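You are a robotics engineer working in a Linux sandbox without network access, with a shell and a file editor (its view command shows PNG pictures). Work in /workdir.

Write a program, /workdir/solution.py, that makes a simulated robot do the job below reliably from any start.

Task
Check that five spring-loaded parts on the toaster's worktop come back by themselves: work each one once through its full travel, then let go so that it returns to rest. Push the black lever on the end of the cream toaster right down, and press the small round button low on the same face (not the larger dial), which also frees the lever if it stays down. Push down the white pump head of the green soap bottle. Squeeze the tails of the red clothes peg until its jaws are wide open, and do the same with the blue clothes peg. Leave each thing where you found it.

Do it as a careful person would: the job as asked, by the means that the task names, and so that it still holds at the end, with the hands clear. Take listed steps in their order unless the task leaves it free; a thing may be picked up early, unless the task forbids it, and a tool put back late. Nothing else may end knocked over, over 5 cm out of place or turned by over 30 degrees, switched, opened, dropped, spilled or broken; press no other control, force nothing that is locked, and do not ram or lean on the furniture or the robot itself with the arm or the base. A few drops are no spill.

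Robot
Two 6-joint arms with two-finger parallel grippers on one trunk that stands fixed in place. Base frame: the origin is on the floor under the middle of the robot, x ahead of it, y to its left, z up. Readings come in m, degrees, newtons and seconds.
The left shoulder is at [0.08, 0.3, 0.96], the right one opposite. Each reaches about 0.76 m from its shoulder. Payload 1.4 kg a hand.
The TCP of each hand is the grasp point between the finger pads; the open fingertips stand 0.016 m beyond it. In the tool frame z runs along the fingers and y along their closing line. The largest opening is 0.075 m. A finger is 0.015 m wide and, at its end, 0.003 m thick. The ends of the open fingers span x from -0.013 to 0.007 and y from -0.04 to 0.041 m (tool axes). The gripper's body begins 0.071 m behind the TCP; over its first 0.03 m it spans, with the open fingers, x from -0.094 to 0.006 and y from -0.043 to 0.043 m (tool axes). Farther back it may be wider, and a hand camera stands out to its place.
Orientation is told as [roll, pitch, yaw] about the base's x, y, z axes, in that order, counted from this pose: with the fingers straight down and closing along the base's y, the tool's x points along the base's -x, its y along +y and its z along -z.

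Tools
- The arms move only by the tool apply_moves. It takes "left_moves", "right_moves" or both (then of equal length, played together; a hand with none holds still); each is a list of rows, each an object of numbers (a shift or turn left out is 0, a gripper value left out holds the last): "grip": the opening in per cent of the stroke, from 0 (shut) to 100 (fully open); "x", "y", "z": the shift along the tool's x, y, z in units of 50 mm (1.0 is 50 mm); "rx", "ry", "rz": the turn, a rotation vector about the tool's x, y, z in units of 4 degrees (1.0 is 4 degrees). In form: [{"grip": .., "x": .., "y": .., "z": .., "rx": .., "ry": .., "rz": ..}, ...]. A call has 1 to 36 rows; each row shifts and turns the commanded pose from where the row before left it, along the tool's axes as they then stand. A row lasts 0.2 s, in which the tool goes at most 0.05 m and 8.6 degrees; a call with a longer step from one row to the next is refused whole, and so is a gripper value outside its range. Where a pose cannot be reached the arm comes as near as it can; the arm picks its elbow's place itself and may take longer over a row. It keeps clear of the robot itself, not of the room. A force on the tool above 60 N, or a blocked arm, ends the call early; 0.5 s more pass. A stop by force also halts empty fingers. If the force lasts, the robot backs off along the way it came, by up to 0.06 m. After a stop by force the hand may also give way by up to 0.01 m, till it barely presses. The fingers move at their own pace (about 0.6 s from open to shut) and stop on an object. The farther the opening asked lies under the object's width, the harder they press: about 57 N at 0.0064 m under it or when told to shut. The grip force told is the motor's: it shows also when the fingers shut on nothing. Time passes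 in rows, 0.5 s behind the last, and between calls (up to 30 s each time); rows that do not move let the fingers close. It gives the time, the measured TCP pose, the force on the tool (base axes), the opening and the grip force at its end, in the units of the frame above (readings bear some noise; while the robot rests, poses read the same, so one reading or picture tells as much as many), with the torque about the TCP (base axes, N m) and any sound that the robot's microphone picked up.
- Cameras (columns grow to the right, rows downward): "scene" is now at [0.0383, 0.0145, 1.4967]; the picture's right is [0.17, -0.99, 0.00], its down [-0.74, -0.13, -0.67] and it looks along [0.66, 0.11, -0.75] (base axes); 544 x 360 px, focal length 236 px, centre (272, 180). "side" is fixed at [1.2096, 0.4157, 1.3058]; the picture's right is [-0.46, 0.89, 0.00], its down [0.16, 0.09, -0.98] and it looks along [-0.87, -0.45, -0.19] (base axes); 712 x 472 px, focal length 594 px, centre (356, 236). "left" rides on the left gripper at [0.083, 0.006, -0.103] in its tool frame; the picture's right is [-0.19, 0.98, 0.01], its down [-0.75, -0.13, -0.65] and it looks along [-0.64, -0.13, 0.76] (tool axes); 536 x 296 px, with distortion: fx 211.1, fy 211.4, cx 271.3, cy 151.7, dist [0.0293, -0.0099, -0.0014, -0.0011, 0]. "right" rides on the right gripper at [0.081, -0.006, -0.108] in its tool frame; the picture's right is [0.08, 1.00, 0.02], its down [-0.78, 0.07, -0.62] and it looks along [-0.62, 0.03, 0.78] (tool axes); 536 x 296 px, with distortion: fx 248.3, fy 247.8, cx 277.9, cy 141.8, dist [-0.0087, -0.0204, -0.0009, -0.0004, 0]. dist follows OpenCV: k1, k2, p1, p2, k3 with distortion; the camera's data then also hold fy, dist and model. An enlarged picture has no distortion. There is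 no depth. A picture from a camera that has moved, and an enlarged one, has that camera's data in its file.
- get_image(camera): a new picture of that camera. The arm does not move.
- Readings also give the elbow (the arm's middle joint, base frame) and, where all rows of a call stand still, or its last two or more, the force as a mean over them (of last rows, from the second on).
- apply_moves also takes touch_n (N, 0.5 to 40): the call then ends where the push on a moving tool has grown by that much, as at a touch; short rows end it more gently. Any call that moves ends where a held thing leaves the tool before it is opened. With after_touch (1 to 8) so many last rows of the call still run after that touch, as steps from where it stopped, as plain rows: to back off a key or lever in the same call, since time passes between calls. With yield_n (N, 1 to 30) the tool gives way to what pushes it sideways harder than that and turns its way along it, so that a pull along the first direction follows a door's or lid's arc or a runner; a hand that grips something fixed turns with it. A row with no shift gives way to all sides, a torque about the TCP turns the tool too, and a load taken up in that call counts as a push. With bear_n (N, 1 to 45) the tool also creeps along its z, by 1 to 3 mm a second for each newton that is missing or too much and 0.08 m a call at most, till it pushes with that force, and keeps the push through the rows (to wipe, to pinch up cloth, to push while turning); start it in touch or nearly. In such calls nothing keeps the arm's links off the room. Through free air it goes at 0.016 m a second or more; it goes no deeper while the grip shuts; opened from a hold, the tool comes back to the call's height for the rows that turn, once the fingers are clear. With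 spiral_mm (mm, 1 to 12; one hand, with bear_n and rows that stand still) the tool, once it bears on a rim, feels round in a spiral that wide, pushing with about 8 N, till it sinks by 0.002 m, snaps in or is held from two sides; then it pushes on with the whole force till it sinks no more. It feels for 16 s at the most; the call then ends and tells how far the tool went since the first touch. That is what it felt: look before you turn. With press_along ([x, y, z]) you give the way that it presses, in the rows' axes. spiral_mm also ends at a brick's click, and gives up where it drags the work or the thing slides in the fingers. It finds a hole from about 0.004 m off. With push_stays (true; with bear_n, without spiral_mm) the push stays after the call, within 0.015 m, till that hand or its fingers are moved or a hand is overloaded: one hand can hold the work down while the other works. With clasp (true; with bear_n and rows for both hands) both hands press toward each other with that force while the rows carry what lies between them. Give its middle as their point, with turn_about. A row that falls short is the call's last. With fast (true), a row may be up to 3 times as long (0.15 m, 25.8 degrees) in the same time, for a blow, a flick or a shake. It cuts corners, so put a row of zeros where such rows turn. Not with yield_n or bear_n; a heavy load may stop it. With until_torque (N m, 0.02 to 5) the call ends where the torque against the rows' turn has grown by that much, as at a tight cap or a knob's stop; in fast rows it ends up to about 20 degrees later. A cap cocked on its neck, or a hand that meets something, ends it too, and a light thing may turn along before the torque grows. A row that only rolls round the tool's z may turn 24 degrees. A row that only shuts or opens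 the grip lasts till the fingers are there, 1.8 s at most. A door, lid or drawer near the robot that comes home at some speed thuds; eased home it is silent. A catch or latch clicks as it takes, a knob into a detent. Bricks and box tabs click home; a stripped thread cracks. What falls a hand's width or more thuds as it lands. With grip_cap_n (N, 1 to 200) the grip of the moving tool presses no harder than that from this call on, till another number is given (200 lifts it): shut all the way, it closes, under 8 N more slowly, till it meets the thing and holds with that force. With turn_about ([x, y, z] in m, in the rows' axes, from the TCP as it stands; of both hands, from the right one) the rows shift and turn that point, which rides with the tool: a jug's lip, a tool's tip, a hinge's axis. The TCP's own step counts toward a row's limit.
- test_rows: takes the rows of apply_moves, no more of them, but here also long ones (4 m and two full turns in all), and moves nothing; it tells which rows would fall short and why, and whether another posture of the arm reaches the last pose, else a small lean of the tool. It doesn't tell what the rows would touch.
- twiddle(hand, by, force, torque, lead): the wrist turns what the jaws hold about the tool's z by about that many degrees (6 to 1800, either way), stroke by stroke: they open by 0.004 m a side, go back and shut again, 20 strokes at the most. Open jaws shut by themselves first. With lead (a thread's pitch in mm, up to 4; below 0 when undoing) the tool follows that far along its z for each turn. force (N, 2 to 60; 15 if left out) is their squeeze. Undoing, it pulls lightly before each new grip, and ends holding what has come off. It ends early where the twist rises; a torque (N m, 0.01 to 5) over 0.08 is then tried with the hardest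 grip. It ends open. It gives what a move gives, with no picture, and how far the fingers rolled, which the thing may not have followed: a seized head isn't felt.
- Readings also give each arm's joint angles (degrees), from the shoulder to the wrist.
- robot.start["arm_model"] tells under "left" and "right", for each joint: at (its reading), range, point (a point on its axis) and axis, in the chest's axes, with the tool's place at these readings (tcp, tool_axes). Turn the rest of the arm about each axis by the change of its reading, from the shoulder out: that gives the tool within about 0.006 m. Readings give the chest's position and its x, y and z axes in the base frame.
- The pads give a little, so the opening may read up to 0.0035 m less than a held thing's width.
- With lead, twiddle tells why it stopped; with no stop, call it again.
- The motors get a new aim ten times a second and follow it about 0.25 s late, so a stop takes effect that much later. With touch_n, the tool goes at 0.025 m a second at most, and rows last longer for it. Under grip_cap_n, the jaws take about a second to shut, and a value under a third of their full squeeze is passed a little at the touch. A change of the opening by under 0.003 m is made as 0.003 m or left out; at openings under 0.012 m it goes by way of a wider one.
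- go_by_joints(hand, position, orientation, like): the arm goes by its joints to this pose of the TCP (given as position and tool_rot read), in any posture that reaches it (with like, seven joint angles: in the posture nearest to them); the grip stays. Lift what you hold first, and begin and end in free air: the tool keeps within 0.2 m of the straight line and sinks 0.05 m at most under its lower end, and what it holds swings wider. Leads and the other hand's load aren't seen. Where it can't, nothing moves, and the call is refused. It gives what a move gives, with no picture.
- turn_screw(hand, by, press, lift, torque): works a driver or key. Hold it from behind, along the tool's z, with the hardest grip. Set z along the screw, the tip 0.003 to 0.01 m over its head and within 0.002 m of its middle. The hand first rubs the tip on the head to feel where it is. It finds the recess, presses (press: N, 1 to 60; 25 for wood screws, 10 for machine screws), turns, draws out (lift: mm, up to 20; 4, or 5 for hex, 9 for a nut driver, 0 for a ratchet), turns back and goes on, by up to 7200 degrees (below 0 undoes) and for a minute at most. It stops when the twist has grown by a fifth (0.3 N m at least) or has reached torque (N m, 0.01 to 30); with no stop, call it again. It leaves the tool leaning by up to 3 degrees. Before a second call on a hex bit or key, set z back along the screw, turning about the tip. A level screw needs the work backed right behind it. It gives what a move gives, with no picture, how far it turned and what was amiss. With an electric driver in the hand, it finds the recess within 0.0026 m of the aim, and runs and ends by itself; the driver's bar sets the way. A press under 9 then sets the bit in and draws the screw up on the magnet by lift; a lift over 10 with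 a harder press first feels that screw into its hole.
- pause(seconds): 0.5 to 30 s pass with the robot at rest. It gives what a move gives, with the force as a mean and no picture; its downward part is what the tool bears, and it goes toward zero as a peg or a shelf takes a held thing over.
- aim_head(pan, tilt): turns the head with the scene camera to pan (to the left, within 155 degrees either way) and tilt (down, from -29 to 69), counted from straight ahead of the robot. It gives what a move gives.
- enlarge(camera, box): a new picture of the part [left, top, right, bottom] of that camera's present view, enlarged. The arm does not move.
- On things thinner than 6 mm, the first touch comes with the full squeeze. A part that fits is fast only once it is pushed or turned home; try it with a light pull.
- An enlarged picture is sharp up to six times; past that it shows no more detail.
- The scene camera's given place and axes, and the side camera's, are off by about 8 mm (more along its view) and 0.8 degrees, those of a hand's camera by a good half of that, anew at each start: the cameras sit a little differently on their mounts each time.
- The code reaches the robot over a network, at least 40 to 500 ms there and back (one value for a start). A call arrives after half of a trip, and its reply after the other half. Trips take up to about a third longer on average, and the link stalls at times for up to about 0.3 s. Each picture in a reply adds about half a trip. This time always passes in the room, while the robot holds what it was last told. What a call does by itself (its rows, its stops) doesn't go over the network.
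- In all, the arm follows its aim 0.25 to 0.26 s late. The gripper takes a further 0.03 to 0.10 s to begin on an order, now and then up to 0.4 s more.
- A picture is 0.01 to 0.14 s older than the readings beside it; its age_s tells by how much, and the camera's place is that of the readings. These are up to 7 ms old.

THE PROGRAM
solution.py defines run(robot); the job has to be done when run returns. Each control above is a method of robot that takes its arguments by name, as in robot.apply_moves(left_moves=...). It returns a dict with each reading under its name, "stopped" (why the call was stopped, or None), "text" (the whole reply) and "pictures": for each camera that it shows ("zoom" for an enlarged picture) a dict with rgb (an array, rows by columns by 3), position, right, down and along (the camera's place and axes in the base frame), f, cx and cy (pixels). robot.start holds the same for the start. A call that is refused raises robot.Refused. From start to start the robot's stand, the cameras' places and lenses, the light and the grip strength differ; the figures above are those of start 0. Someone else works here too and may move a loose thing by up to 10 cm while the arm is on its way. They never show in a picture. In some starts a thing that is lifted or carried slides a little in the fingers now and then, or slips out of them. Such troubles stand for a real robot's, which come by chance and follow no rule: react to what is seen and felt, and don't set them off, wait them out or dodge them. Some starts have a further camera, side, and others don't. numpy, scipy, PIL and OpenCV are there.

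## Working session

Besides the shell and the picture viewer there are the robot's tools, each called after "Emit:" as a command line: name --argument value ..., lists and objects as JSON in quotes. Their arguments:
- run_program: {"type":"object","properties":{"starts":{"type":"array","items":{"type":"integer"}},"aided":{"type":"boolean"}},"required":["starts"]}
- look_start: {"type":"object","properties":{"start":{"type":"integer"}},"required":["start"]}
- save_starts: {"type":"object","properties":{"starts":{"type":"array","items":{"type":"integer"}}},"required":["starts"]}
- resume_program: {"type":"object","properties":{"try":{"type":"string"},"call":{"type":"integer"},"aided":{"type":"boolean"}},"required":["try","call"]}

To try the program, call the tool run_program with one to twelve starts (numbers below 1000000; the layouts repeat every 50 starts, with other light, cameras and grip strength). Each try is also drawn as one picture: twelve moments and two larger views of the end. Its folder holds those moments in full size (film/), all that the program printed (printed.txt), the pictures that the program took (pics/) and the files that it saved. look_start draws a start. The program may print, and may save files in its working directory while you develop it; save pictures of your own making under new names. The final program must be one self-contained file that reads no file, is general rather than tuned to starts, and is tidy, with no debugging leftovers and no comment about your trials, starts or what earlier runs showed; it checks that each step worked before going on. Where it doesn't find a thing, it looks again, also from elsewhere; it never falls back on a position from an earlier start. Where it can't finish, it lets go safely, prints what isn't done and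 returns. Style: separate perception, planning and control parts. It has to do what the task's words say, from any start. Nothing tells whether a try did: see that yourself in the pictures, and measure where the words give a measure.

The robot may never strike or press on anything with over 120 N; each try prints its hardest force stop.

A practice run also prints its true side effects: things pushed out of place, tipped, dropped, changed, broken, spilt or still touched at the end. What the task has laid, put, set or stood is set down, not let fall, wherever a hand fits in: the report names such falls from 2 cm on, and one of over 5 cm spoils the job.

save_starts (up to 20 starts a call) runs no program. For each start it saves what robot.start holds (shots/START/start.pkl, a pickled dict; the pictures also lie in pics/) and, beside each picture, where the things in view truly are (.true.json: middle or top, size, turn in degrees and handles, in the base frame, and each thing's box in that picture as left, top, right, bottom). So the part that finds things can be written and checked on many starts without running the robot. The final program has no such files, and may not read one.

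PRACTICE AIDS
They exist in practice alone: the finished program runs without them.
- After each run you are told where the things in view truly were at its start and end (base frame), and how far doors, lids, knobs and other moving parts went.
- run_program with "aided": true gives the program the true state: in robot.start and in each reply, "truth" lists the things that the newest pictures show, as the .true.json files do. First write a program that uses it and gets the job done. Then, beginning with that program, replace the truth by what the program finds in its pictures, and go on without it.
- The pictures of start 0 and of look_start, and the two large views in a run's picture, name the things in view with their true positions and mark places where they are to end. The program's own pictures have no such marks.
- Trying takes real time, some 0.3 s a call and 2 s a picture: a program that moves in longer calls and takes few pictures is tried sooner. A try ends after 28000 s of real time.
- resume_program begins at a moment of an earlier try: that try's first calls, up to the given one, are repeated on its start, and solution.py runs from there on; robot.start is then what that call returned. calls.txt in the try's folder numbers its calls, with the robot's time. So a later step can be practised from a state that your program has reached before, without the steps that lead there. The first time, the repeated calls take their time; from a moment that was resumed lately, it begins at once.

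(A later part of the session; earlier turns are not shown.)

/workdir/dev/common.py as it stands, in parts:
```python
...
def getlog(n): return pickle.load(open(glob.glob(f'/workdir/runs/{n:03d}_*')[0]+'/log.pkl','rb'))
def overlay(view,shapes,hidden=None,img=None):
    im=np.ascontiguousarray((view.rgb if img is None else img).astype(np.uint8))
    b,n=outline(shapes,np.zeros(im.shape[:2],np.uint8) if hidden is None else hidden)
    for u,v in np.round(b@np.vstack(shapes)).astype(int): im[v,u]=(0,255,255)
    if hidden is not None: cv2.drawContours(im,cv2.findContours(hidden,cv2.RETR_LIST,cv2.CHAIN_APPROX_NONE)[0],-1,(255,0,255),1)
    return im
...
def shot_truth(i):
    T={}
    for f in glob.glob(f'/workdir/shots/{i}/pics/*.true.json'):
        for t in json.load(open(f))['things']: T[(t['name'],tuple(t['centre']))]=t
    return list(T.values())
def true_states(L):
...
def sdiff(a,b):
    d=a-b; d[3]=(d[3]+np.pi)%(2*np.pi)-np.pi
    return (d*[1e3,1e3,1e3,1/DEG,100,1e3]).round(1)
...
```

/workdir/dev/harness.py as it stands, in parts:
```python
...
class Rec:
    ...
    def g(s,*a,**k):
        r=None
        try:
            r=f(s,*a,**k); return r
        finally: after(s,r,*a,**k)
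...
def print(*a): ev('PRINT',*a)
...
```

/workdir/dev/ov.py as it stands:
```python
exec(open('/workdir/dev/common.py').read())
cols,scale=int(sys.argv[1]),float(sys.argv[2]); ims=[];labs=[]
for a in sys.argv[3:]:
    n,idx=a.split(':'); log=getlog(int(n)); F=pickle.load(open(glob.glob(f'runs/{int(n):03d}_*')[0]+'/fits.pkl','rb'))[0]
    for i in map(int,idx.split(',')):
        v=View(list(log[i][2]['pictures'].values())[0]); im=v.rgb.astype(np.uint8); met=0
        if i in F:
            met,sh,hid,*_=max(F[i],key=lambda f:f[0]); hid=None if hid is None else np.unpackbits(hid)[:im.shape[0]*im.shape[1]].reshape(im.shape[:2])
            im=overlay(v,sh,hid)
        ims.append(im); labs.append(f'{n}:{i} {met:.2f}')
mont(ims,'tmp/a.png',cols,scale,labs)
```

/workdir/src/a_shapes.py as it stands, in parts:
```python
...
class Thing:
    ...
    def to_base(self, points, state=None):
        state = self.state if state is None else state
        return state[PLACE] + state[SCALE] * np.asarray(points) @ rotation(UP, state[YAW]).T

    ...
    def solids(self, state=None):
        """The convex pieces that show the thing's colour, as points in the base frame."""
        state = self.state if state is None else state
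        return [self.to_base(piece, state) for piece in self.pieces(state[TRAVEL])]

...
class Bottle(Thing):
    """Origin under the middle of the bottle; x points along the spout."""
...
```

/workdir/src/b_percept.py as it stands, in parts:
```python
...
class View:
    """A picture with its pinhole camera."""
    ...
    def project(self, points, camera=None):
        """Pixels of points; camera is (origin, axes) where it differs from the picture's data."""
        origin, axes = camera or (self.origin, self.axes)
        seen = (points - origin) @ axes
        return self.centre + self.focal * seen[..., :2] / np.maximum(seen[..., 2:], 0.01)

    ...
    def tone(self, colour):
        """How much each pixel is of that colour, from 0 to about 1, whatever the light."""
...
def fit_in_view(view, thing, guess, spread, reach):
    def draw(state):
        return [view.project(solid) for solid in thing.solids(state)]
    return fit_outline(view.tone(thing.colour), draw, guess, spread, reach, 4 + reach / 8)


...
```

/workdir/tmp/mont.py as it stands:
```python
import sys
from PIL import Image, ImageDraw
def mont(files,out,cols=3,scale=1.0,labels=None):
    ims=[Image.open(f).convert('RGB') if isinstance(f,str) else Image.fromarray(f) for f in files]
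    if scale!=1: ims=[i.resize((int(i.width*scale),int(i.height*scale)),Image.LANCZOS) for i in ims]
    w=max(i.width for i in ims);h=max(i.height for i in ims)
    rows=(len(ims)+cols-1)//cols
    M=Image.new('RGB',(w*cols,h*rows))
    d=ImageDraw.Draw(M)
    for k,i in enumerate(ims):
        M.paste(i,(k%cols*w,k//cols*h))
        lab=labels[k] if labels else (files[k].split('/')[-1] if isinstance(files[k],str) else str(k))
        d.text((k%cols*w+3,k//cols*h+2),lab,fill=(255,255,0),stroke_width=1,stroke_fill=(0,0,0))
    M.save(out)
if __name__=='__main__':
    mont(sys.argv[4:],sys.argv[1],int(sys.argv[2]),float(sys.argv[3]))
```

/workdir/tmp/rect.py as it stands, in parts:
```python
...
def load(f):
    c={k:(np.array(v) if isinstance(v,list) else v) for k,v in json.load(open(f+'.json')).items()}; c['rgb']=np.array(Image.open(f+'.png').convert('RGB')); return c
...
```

```bash
cd /workdir && python3 - <<'E'
import json
d=json.load(open('shots/4/pics/000_scene.true.json'))
for t in d['things']:
    t.pop('box',None); print(t)
E
ls runs; cat runs/007*/events.txt | cut -c1-150 | head -75
```

```text
{'name': 'toaster lever', 'centre': [0.597, -0.205, 1.044], 'handles': [[0.515, -0.12, 1.081]], 'moves': 'slides', 'axis': [0.0, 0.0, -1.0], 'now': -0.0, 'shut_open': [0.0, 0.076]}
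{'name': 'washing-up liquid pump head', 'centre': [0.587, 0.09, 1.082], 'handles': [[0.585, 0.107, 1.088]], 'moves': 'slides', 'axis': [0.0, 0.0, -1.0], 'now': -0.0, 'shut_open': [0.0, 0.016]}
{'name': 'seventh clothes peg jaw', 'centre': [0.435, 0.014, 0.923], 'moves': 'turns', 'axis': [0.0, 0.0, 1.0], 'pivot': [0.439, 0.017, 0.918], 'now': -0.0, 'shut_open': [0.0, 16.0]}
{'name': 'ninth clothes peg jaw', 'centre': [0.335, -0.107, 0.923], 'moves': 'turns', 'axis': [0.0, 0.0, 1.0], 'pivot': [0.337, -0.103, 0.918], 'now': -0.0, 'shut_open': [0.0, 16.0]}
{'name': 'clothes peg', 'centre': [0.341, -0.1, 0.923], 'size': [0.009, 0.077, 0.011], 'yaw': 58.0, 'tilt': 0, 'foot_top_z': [0.918, 0.929]}
{'name': 'toaster browning dial', 'centre': [0.5, -0.147, 0.956], 'handles': [[0.499, -0.147, 0.956]], 'moves': 'turns', 'axis': [0.69, -0.72, 0.0], 'pivot': [0.504, -0.152, 0.956], 'now': 100.0, 'shut_open': [0.0, 250.0]}
{'name': 'washing-up liquid pump', 'centre': [0.585, 0.107, 0.985], 'size': [0.064, 0.064, 0.135], 'yaw': 6.0, 'tilt': 0, 'foot_top_z': [0.918, 1.053]}
{'name': 'clothes peg', 'centre': [0.444, 0.017, 0.923], 'size': [0.009, 0.077, 0.011], 'yaw': 26.0, 'tilt': 0, 'foot_top_z': [0.918, 0.929]}
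{'name': 'toaster', 'centre': [0.619, -0.228, 1.013], 'size': [0.17, 0.27, 0.19], 'yaw': -136.0, 'tilt': 0, 'foot_top_z': [0.918, 1.108]}
{'name': 'saucepan', 'centre': [0.721, 0.293, 0.967], 'size': [0.344, 0.178, 0.097], 'yaw': -154.0, 'tilt': 0, 'foot_top_z': [0.918, 1.015], 'handles': [[0.623, 0.246, 1.003]]}
{'name': 'saucepan lid', 'centre': [0.797, 0.329, 1.033], 'size': [0.18, 0.18, 0.058], 'yaw': -154.0, 'tilt': 0, 'foot_top_z': [1.004, 1.062], 'handles': [[0.797, 0.329, 1.056]]}
{'name': 'baking cupboard right door', 'centre': [0.372, 0.06, 0.517], 'handles': [[0.458, 0.198, 0.723]], 'moves': 'turns', 'axis': [0.0, 0.0, 1.0], 'pivot': [0.224, -0.073, 0.008], 'now': 0.0, 'shut_open': [0.0, 100.0]}
002_start0
003_start0
004_start0
006_start4
007_start4
  1 mount left [0.98, 0.99, 0.99] [ 0.0827  0.0158 -0.1088]
  3 mount right [0.99, 0.99, 0.99] [ 0.0825 -0.0145 -0.104 ]
  8 head toaster [0.74] ('err', [12.1, -12.4, -10.9, -1.8, -0.0, 3.1])
  9 head soap bottle [0.4] None
 10 head red peg [0.99] ('err', [7.9, -9.7, -8.0, -0.2, -0.1, 0.0])
 11 head blue peg [0.94] ('err', [8.3, -10.7, -8.0, -0.3, -5.4, 0.0])
 15 head soap bottle [0.46] None
 19 head soap bottle [0.41] None
 19 plan toaster 1.2 [-50, 55, 75] tipover 52 askew 34
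 19 plan toaster 1.5 [-20, 55, -90] tipover -55 askew -30
 20 grip left 0.0 33.7 rel [-467.0, 190.0, -12.7] [-0.0, -0.0, -0.0, -0.0, -0.0]
 22 look toaster [0.71] ('err', [-5.1, -15.9, -9.2, -0.4, -0.0, 3.1]) off [-0.5, 1.0, 0.6, 1.4, -1.2, -0.1] rel [-10.4, 33.4, 37.0] trav 0.0031
 23 go left miss [-0.4, -0.4, -4.5] rel [0.0, -0.6, 17.5]
 24 look toaster [0.68] ('err', [-6.5, -17.0, -8.8, -0.1, -0.0, 3.1]) off [-0.5, 1.1, 0.6, 1.2, -2.0, 0.0] rel [1.0, -0.6, 17.2] trav 0.0031
 25 go left miss [1.2, 1.2, -4.9] rel [-0.1, 1.7, 10.1]
 26 bear 0.0 rel [-0.3, -0.2, 4.8] F [6.2, -7.0, 4.0] [-0.0, -0.0, -0.0, -0.0, -0.0]
 27 bear 0.0 rel [0.6, 0.4, 3.6] F [-0.6, 0.3, -1.4] [-0.0, -0.0, -0.0, -0.0, -0.0]
 28 bear 0.0 rel [1.7, 0.3, 4.0] F [1.2, 0.0, 0.9] [-0.0, -0.0, -0.0, -0.0, -0.0]
 29 bear 0.0 rel [2.0, 0.3, 2.9] F [1.6, -1.2, 2.1] [-0.0, -0.0, -0.0, -0.0, -0.0]
 30 bear 0.0 rel [4.0, 0.3, 3.3] F [2.5, -3.0, 4.2] [-0.0, -0.0, -0.0, -0.0, -0.0]
 31 look toaster [0.75] ('err', [-7.8, -13.4, -8.6, -0.2, -0.0, 3.1]) off [-0.4, 1.3, 0.7, 1.4, -2.0, -0.5] rel [7.8, -2.1, 0.1] trav 0.0031
 32 bear 1.0 rel [7.0, -2.2, -0.3] F [-3.8, 3.7, -1.5] [-0.0, -0.0, -0.0, -0.0, -0.0]
 33 bear 2.5 rel [7.4, -2.5, -0.9] F [-1.0, 0.2, 3.5] [-0.0, -0.0, -0.0, -0.0, -0.0]
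 34 bear 4.0 rel [7.0, -2.2, -2.0] F [-5.7, 6.6, -1.0] [-0.0, -0.0, -0.0, -0.0, -0.0]
 35 bear 5.5 rel [7.2, -3.7, -6.6] F [0.1, 0.3, 5.9] [0.0032, -0.0, -0.0, -0.0, -0.0]
 36 bear 7.0 rel [6.7, -2.8, -13.0] F [2.3, -3.7, 8.3] [0.0096, -0.0, -0.0, -0.0, -0.0]
 37 bear 7.0 rel [6.6, -2.8, -17.3] F [3.7, -3.5, 8.7] [0.0136, -0.0, -0.0, -0.0, -0.0]
 38 bear 8.5 rel [6.0, -3.1, -20.4] F [0.2, -0.5, 8.7] [0.0164, -0.0, -0.0, -0.0, -0.0]
 39 bear 10.0 rel [5.1, -4.5, -31.0] F [-1.4, 0.4, 7.6] [0.024, -0.0, -0.0, -0.0, -0.0]
 40 bear 10.0 rel [4.8, -3.1, -36.9] F [1.5, -2.7, 10.6] [0.0299, -0.0, -0.0, -0.0, -0.0]
 41 bear 11.5 rel [4.5, -3.1, -43.2] F [-1.3, 0.9, 10.6] [0.0356, -0.0, -0.0, -0.0, -0.0]
 42 bear 11.5 rel [4.5, -4.2, -50.5] F [-0.9, 0.1, 12.9] [0.0427, -0.0, -0.0, -0.0, -0.0]
 43 bear 11.5 rel [4.3, -2.7, -52.4] F [-1.5, 0.0, 12.2] [0.0443, -0.0, -0.0, -0.0, -0.0]
 44 bear 13.0 rel [4.0, -4.5, -60.7] F [-1.3, 1.1, 13.5] [0.0514, -0.0, -0.0, -0.0, -0.0]
 45 bear 13.0 rel [3.7, -3.6, -63.3] F [-1.4, 1.2, 13.9] [0.0542, -0.0, -0.0, -0.0, -0.0]
 46 bear 14.5 rel [0.8, -5.2, -84.4] F [-3.6, 2.2, 13.5] [0.0757, -0.0, -0.0, -0.0, -0.0]
 47 bear 14.5 rel [0.4, -4.5, -85.7] F [-2.8, 0.8, 15.2] [0.0758, -0.0, -0.0, -0.0, -0.0]
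 48 bear 16.0 rel [0.5, -5.9, -87.4] F [-7.3, 5.7, 17.6] [0.076, -0.0, -0.0, -0.0, -0.0]
 49 bear 17.5 rel [-0.2, -5.6, -92.8] F [-5.0, 3.3, 18.7] [0.076, -0.0, -0.0, -0.0, -0.0]
 50 bear 19.0 rel [-0.6, -7.0, -98.2] F [-5.1, 2.6, 21.4] [0.076, -0.0, -0.0, -0.0, -0.0]
 51 bear 18.2 rel [-0.6, -7.0, -98.4] F [-6.0, 4.0, 22.8] [0.076, -0.0, -0.0, -0.0, -0.0]
 52 bear 15.9 rel [2.2, -5.0, -91.9] F [-6.6, 4.6, 19.0] [0.076, -0.0, -0.0, -0.0, -0.0]
 53 bear 13.7 rel [4.0, -4.4, -86.8] F [-4.7, 2.5, 16.3] [0.0759, -0.0, -0.0, -0.0, -0.0]
 54 bear 11.4 rel [4.5, -3.3, -83.8] F [-3.5, 1.7, 12.8] [0.0757, -0.0, -0.0, -0.0, -0.0]
 55 bear 9.1 rel [5.8, -3.4, -80.8] F [-4.0, 3.3, 11.4] [0.0755, -0.0, -0.0, -0.0, -0.0]
 56 bear 6.8 rel [5.8, -2.3, -80.0] F [-2.1, 1.8, 8.2] [0.0751, -0.0, -0.0, -0.0, -0.0]
 57 bear 4.6 rel [5.8, -2.0, -78.0] F [-1.5, 0.0, 5.7] [0.075, -0.0, -0.0, -0.0, -0.0]
 58 bear 2.3 rel [6.4, -1.2, -76.3] F [-5.4, 6.0, 1.5] [0.0746, -0.0, -0.0, -0.0, -0.0]
 59 bear 0.0 rel [6.7, -2.0, -74.7] F [-1.0, 0.9, 2.3] [0.0746, -0.0, -0.0, -0.0, -0.0]
 59 PRINT toaster lever: (np.float64(0.09828954329947881), np.float64(0.07478596069498078))
 60 go left miss [-0.0, -0.1, -0.0] rel [0.0, -0.1, 20.0]
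 61 go left miss [0.2, -1.2, 0.7] rel [-20.1, 18.2, 55.7]
 66 head toaster [0.74] ('err', [9.2, -11.5, -7.8, -1.7, 0.0, 3.4])
 67 head soap bottle [0.39] None
 68 head red peg [0.99] ('err', [8.4, -9.7, -8.6, -0.1, 0.5, 0.0])
 69 head blue peg [0.95] ('err', [8.7, -10.8, -8.6, -0.3, -5.3, 0.0])
 73 head soap bottle [0.39] None
 76 plan toaster 0.4 [-60, 65, 90] tipover 65 askew 24
 76 plan toaster 0.7 [-40, 70, -60] tipover -54 askew -21
 77 grip left 0.0 33.5 rel [-474.2, 162.7, 119.2] [0.0754, -0.0, -0.0, -0.0, -0.0]
 79 look toaster [0.74] ('err', [-1.8, -7.2, -6.8, -2.0, 0.0, 3.4]) off [-0.8, 1.5, 0.4, 0.7, 0.8, 0.0] rel [-40.8, 38.9, 24.1] trav 0.0788
 80 go left miss [-2.5, 1.7, -4.5] rel [-24.9, -0.7, -4.5]
 81 look toaster [0.59] ('err', [-3.0, -4.0, -7.9, -2.2, 0.0, 3.4]) off [-0.7, 1.6, 0.4, 1.4, 1.3, 0.1] rel [-23.1, -1.0, -6.2] trav 0.0788
 82 go left miss [-0.8, 0.4, -1.7] rel [-15.8, -0.3, -1.7]
 83 bear 0.0 rel [-13.1, 0.1, -2.4] F [-2.1, 2.3, 0.6] [0.0754, -0.0, -0.0, -0.0, -0.0]
 84 bear 0.0 rel [-9.4, -0.1, -1.7] F [-3.7, 2.8, 0.0] [0.0754, -0.0, -0.0, -0.0, -0.0]
 85 bear 0.0 rel [-6.4, -0.4, -4.3] F [-4.0, 4.0, 0.6] [0.0754, -0.0, -0.0, -0.0, -0.0]
 86 HEARD/STOP pop, click None
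 86 bear 0.0 rel [-2.7, 0.3, -7.1] F [-4.6, 3.9, 0.0] [-0.0, 0.0, -0.0, -0.0, -0.0]
 87 bear 0.0 rel [-1.8, 0.4, -10.5] F [-7.6, 5.8, 0.2] [-0.0, -0.0, -0.0, -0.0, -0.0]
 88 look toaster [0.67, 0.42] ('err', [-4.3, -0.6, -8.1, -2.1, 0.0, 4.1]) off [-0.6, 1.6, 0.3, 1.7, 1.1, -0.2] rel [1.5, -2.9, -11.7] trav 0.0041
 89 bear 1.0 rel [1.3, -3.9, -11.4] F [1.2, -0.3, 1.5] [-0.0, -0.0, -0.0, -0.0, -0.0]
 90 bear 2.5 rel [1.4, -3.7, -11.1] F [-1.7, 3.1, 0.4] [-0.0, -0.0, -0.0, -0.0, -0.0]
 91 bear 4.0 rel [1.6, -3.4, -10.6] F [-3.4, 3.1, -0.1] [-0.0, -0.0, -0.0, -0.0, -0.0]
 92 bear 5.5 rel [2.0, -4.0, -9.7] F [-4.4, 4.8, -0.1] [-0.0, -0.0, -0.0, -0.0, -0.0]
```

```bash
cd /workdir && python3 dev/ov.py 2 1.3 7:7,9,8,10
```

```text
(no output)
```

View /workdir/tmp/a.png

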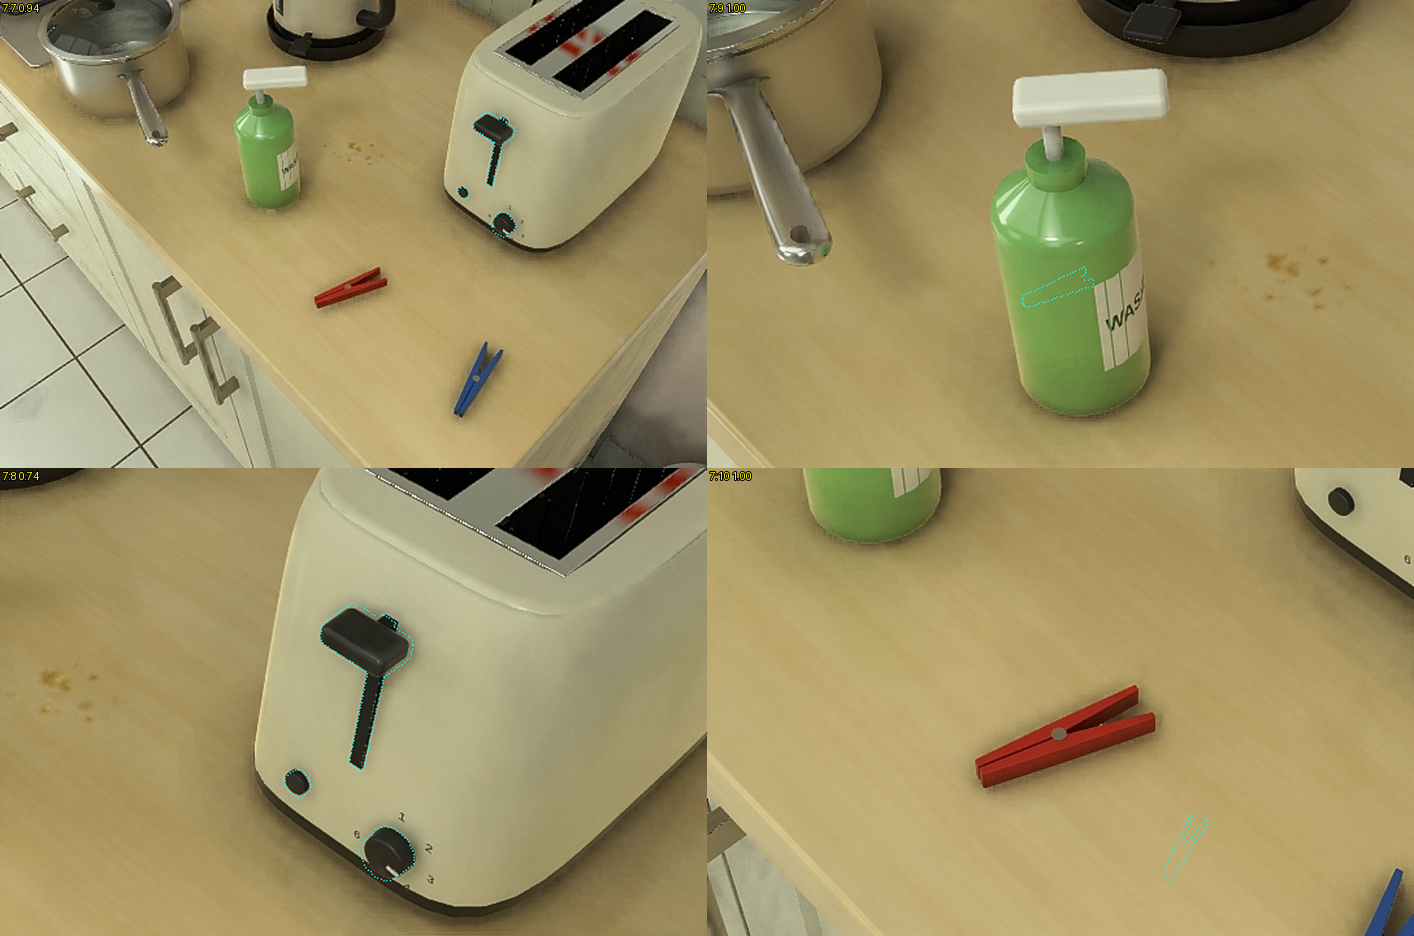

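```bash
cd /workdir && cat > tmp/b1.py <<'E'
exec(open('/workdir/dev/common.py').read())
log=getlog(7); v=View(log[9][2]['pictures']['zoom']); S=true_states(shot_truth(4))
B=Bottle('soap bottle','green'); g=S['soap bottle'].copy(); g[:3]+=(0.008,-0.01,-0.008)
st,met=fit_in_view(v,B,g,[0.02,0.02,0,0,0.02,0],30); print(met,sdiff(st,S['soap bottle']))
t=v.tone('green'); B.state=st
sh=[v.project(s) for s in B.solids(st)]+[v.project(B.to_base(B.HEAD))]
r,gr,b=np.moveaxis(cv2.GaussianBlur(v.rgb,(0,0),.7),-1,0)
t2=np.clip(0.45+2*(gr-r)/(np.maximum(gr,r)+10),0,1)
mont([overlay(v,sh)[30:340,180:400],overlay(v,sh,img=np.dstack([t*255]*3))[30:340,180:400],overlay(v,sh,img=np.dstack([t2*255]*3))[30:340,180:400]],'tmp/a.png',3,2.2)
print(v.rgb[230,218:240].astype(int).tolist())
E
python3 tmp/b1.py
```

```text
0.4072398190045249 [10.3 -8.4 -8.   0.   0.5  0. ]
[[169, 150, 95], [169, 149, 95], [168, 149, 94], [167, 148, 93], [166, 147, 91], [165, 146, 91], [167, 148, 93], [164, 146, 92], [165, 147, 93], [163, 147, 93], [160, 145, 90], [160, 150, 90], [177, 176, 109], [169, 177, 104], [160, 174, 98], [150, 170, 93], [150, 173, 94], [144, 170, 90], [140, 167, 87], [136, 166, 85], [134, 166, 83], [130, 165, 81]]
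```

View /workdir/tmp/a.png

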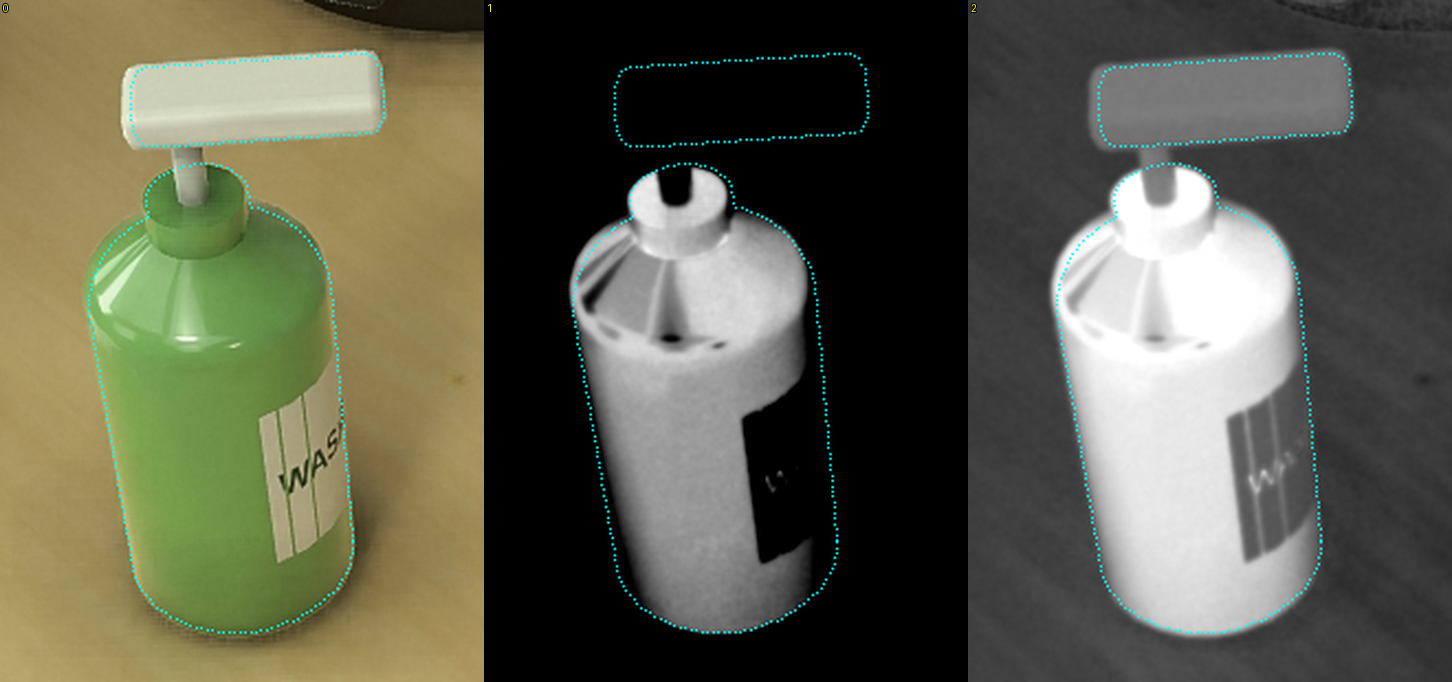

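```bash
cd /workdir && cat > tmp/dr.py <<'E'
import pickle,glob,sys,numpy as np
np.set_printoptions(precision=2,suppress=True,linewidth=200,floatmode='fixed',sign=' ')
D=pickle.load(open(glob.glob(f'runs/{int(sys.argv[1]):03d}_*')[0]+'/fits.pkl','rb'))[1]
a,b=int(sys.argv[2]),int(sys.argv[3]); prev={}
for i,s,pace,aim,mot,lags in D:
    if a<=i<=b and s in prev: print(i,s[0],'daim',np.degrees(aim-prev[s][0]),'dq',np.degrees(mot-prev[s][1]),'lag',np.degrees(aim-mot))
    prev[s]=(aim,mot)
E
python3 tmp/dr.py 7 78 96; echo; python3 tmp/dr.py 7 44 53;  cat dev/e1.py | head -40
```

```text
78 l daim [  43.45   42.73    6.34  -76.14  -23.19 -101.93] dq [  43.10   41.70    6.30  -75.80  -22.50 -101.50] lag [ 0.04  0.78  0.34 -0.13 -0.70 -0.10]
80 l daim [ 4.26  4.58 -2.43 -2.32  1.37  2.11] dq [ 4.20  4.60 -1.50 -1.90  0.70  1.70] lag [ 0.10  0.76 -0.59 -0.55 -0.03  0.32]
82 l daim [-0.45  0.91 -1.32 -0.32 -1.14 -0.45] dq [-0.20  1.00 -1.70 -0.30 -0.80 -0.10] lag [-0.15  0.67 -0.21 -0.58 -0.37 -0.04]
83 l daim [ 0.17  0.60 -1.01  0.70  0.49  0.09] dq [ 0.00  0.60 -0.70  0.00  0.00  0.00] lag [ 0.03  0.67 -0.52  0.12  0.12  0.06]
84 l daim [ 0.15  0.75 -1.24  0.68  0.15  0.08] dq [ 0.10  0.60 -1.30  0.80  0.10  0.10] lag [ 0.07  0.82 -0.46  0.00  0.17  0.03]
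85 l daim [ 0.06  0.76 -1.26  0.47  0.04 -0.03] dq [ 0.10  0.80 -1.10  0.70  0.10  0.00] lag [ 0.03  0.78 -0.62 -0.23  0.11  0.01]
86 l daim [ 0.06  0.76 -1.28  0.29  0.04  0.07] dq [ 0.00  1.00 -1.50  1.00  0.00  0.10] lag [ 0.09  0.54 -0.40 -0.94  0.14 -0.02]
87 l daim [ 0.14  0.77 -1.29  0.10  0.14 -0.03] dq [ 0.00  0.50 -0.60  0.70  0.00  0.00] lag [ 0.23  0.81 -1.09 -1.54  0.28 -0.05]
89 l daim [ 0.00 -0.51  3.43 -3.98  0.30  0.55] dq [ 0.30  0.00  2.20 -4.40  0.70  0.30] lag [-0.07  0.30  0.14 -1.12 -0.11  0.20]
90 l daim [-0.16 -0.16 -0.46 -0.73 -0.73 -0.46] dq [-0.10  0.00  0.00 -0.10 -0.30  0.10] lag [-0.13  0.14 -0.32 -1.75 -0.54 -0.36]
91 l daim [ 0.17  0.04 -0.31 -0.80  0.19 -0.27] dq [ 0.00  0.00  0.00 -0.10  0.10 -0.10] lag [ 0.04  0.18 -0.63 -2.45 -0.45 -0.52]
92 l daim [ 0.10  0.10 -0.37 -0.77 -0.25 -0.07] dq [ 0.00  0.00  0.00 -0.20 -0.20  0.00] lag [ 0.14  0.28 -1.00 -3.02 -0.50 -0.59]
93 l daim [ 0.10  0.25 -0.51 -0.72  0.09 -0.16] dq [ 0.00  0.10 -0.20 -0.20  0.00 -0.10] lag [ 0.24  0.42 -1.32 -3.54 -0.41 -0.65]
94 l daim [ 0.13  0.43 -0.68 -0.78 -0.10 -0.05] dq [ 0.10  0.20 -0.60 -0.50 -0.30  0.00] lag [ 0.27  0.65 -1.40 -3.82 -0.21 -0.70]
95 l daim [ 0.01  0.66 -1.02  0.77  0.21  0.12] dq [ 0.10  0.60 -1.00  0.20  0.10  0.00] lag [ 0.17  0.71 -1.42 -3.25 -0.10 -0.59]
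96 l daim [-0.08  0.70 -0.81  1.72  0.25  0.29] dq [-0.10  0.70 -1.00  0.60  0.00  0.00] lag [ 0.19  0.71 -1.22 -2.14  0.15 -0.30]

44 l daim [ 0.09  1.54  0.95  1.32 -0.33  0.33] dq [ 0.10  0.30  0.90 -0.60 -0.20  0.10] lag [-0.19  6.26  4.09 13.83 -1.23  2.75]
45 l daim [-0.09 -0.86  1.97 -1.92  0.23 -0.11] dq [ 0.10 -0.40  1.70 -1.80  0.60  0.00] lag [-0.39  5.80  4.36 13.71 -1.60  2.65]
46 l daim [-0.09  1.54  1.01  1.15 -0.95  0.33] dq [ 0.00  1.00  1.30  0.00 -0.50  0.20] lag [-0.48  6.34  4.07 14.87 -2.05  2.77]
47 l daim [-0.00 -1.17  4.44 -4.64  0.64 -0.21] dq [ 0.00 -1.30  3.80 -4.30  0.20  0.00] lag [-0.48  6.47  4.71 14.53 -1.61  2.56]
48 l daim [-0.00  2.12 -0.21  1.50 -0.46  0.33] dq [ 0.10  0.30 -0.40  0.50 -0.10 -0.10] lag [-0.58  8.29  4.90 15.52 -1.97  2.99]
49 l daim [-0.06  0.70  1.74  1.39 -0.08  0.43] dq [ 0.00  0.20  0.60 -0.40  0.10  0.00] lag [-0.64  8.79  6.04 17.31 -2.15  3.42]
50 l daim [ 0.00  0.80  1.47  0.62 -0.33  0.33] dq [ 0.10  0.10  1.00 -1.00 -0.10  0.00] lag [-0.74  9.49  6.51 18.93 -2.38  3.75]
51 l daim [ 0.00 -0.16  0.71 -2.05  0.24 -0.17] dq [ 0.00 -0.30  0.90 -1.10  0.00  0.10] lag [-0.74  9.63  6.32 17.97 -2.14  3.48]
52 l daim [ 0.00 -0.99 -1.28 -2.70  0.31 -0.60] dq [-0.10  0.00 -0.70 -0.20  0.30 -0.20] lag [-0.64  8.64  5.74 15.48 -2.13  3.08]
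53 l daim [-0.00 -1.20 -2.34 -1.31 -0.07 -0.29] dq [ 0.00  0.10 -1.00  0.50  0.20  0.00] lag [-0.64  7.34  4.39 13.66 -2.41  2.79]
def run(robot):
    robot=Rec(robot)
    try: main(robot)
    finally: robot.save()
def main(robot):
    L=Arm(robot,'left');A=Arm(robot,'right')
    sc=robot.start['pictures']['scene']; sd=robot.start['pictures']['side']
    T=robot.truth
    lev=np.array(T['toaster lever']['handles'][0]); n=unit(T['toaster browning dial']['axis'])
    L.line(L.p+[0,0,0.1],tag='L up')
    L.line([0.45,0.3,1.15],tool_axes(0,45),tag='L')
    L.line([0.42,0.15,1.2],tool_axes(-72,90),tag='L side')
    zoom(robot,sd,'side',L.p-L.R[:,2]*.1,90)
    L.line(L.p,grip=0,hold=5)
    zoom(robot,sd,'side',L.p-L.R[:,2]*.1,90)
    zoom(robot,sd,'side',L.p-L.R[:,2]*.02,40)
    L.line(L.p,tool_axes(-72,90,90),tag='L roll')
    zoom(robot,sd,'side',L.p-L.R[:,2]*.1,90)
    zoom(robot,sd,'side',L.p-L.R[:,2]*.02,40)
    L.line(L.p,grip=100,hold=5)
    zoom(robot,sd,'side',L.p-L.R[:,2]*.1,90)
    L.line([0.42,0.33,1.15],tool_axes(0,45),tag='L back')
    A.line(A.p+[0,0,0.1],tag='up',grip=0)
    R=tool_axes(-20,70)
    A.tip([0.5,-0.2,1.15],tool_axes(0,60),tag='via')
    A.tip(lev-0.08*n+[0,0,0.03],R,tag='pre')
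    robot.enlarge(camera='right',box=[0,0,536,296])
    for k in range(3): A.line(A.p,tag='null')
    for k in range(6): A.line(A.p+[0,0,0.002],tag='up2')
    for k in range(6): A.line(A.p-[0,0,0.002],tag='dn2')
    for k in range(6): A.line(A.p+[0,0.002,0],tag='y2')
    for k in range(6): A.line(A.p-[0,0.002,0],tag='-y2')
    A.tip(lev+[0,0,0.04],R,tag='above')
    robot.enlarge(camera='right',box=[0,0,536,296])
    zoom(robot,sc,'scene',lev,40); zoom(robot,sd,'side',lev,60)
```

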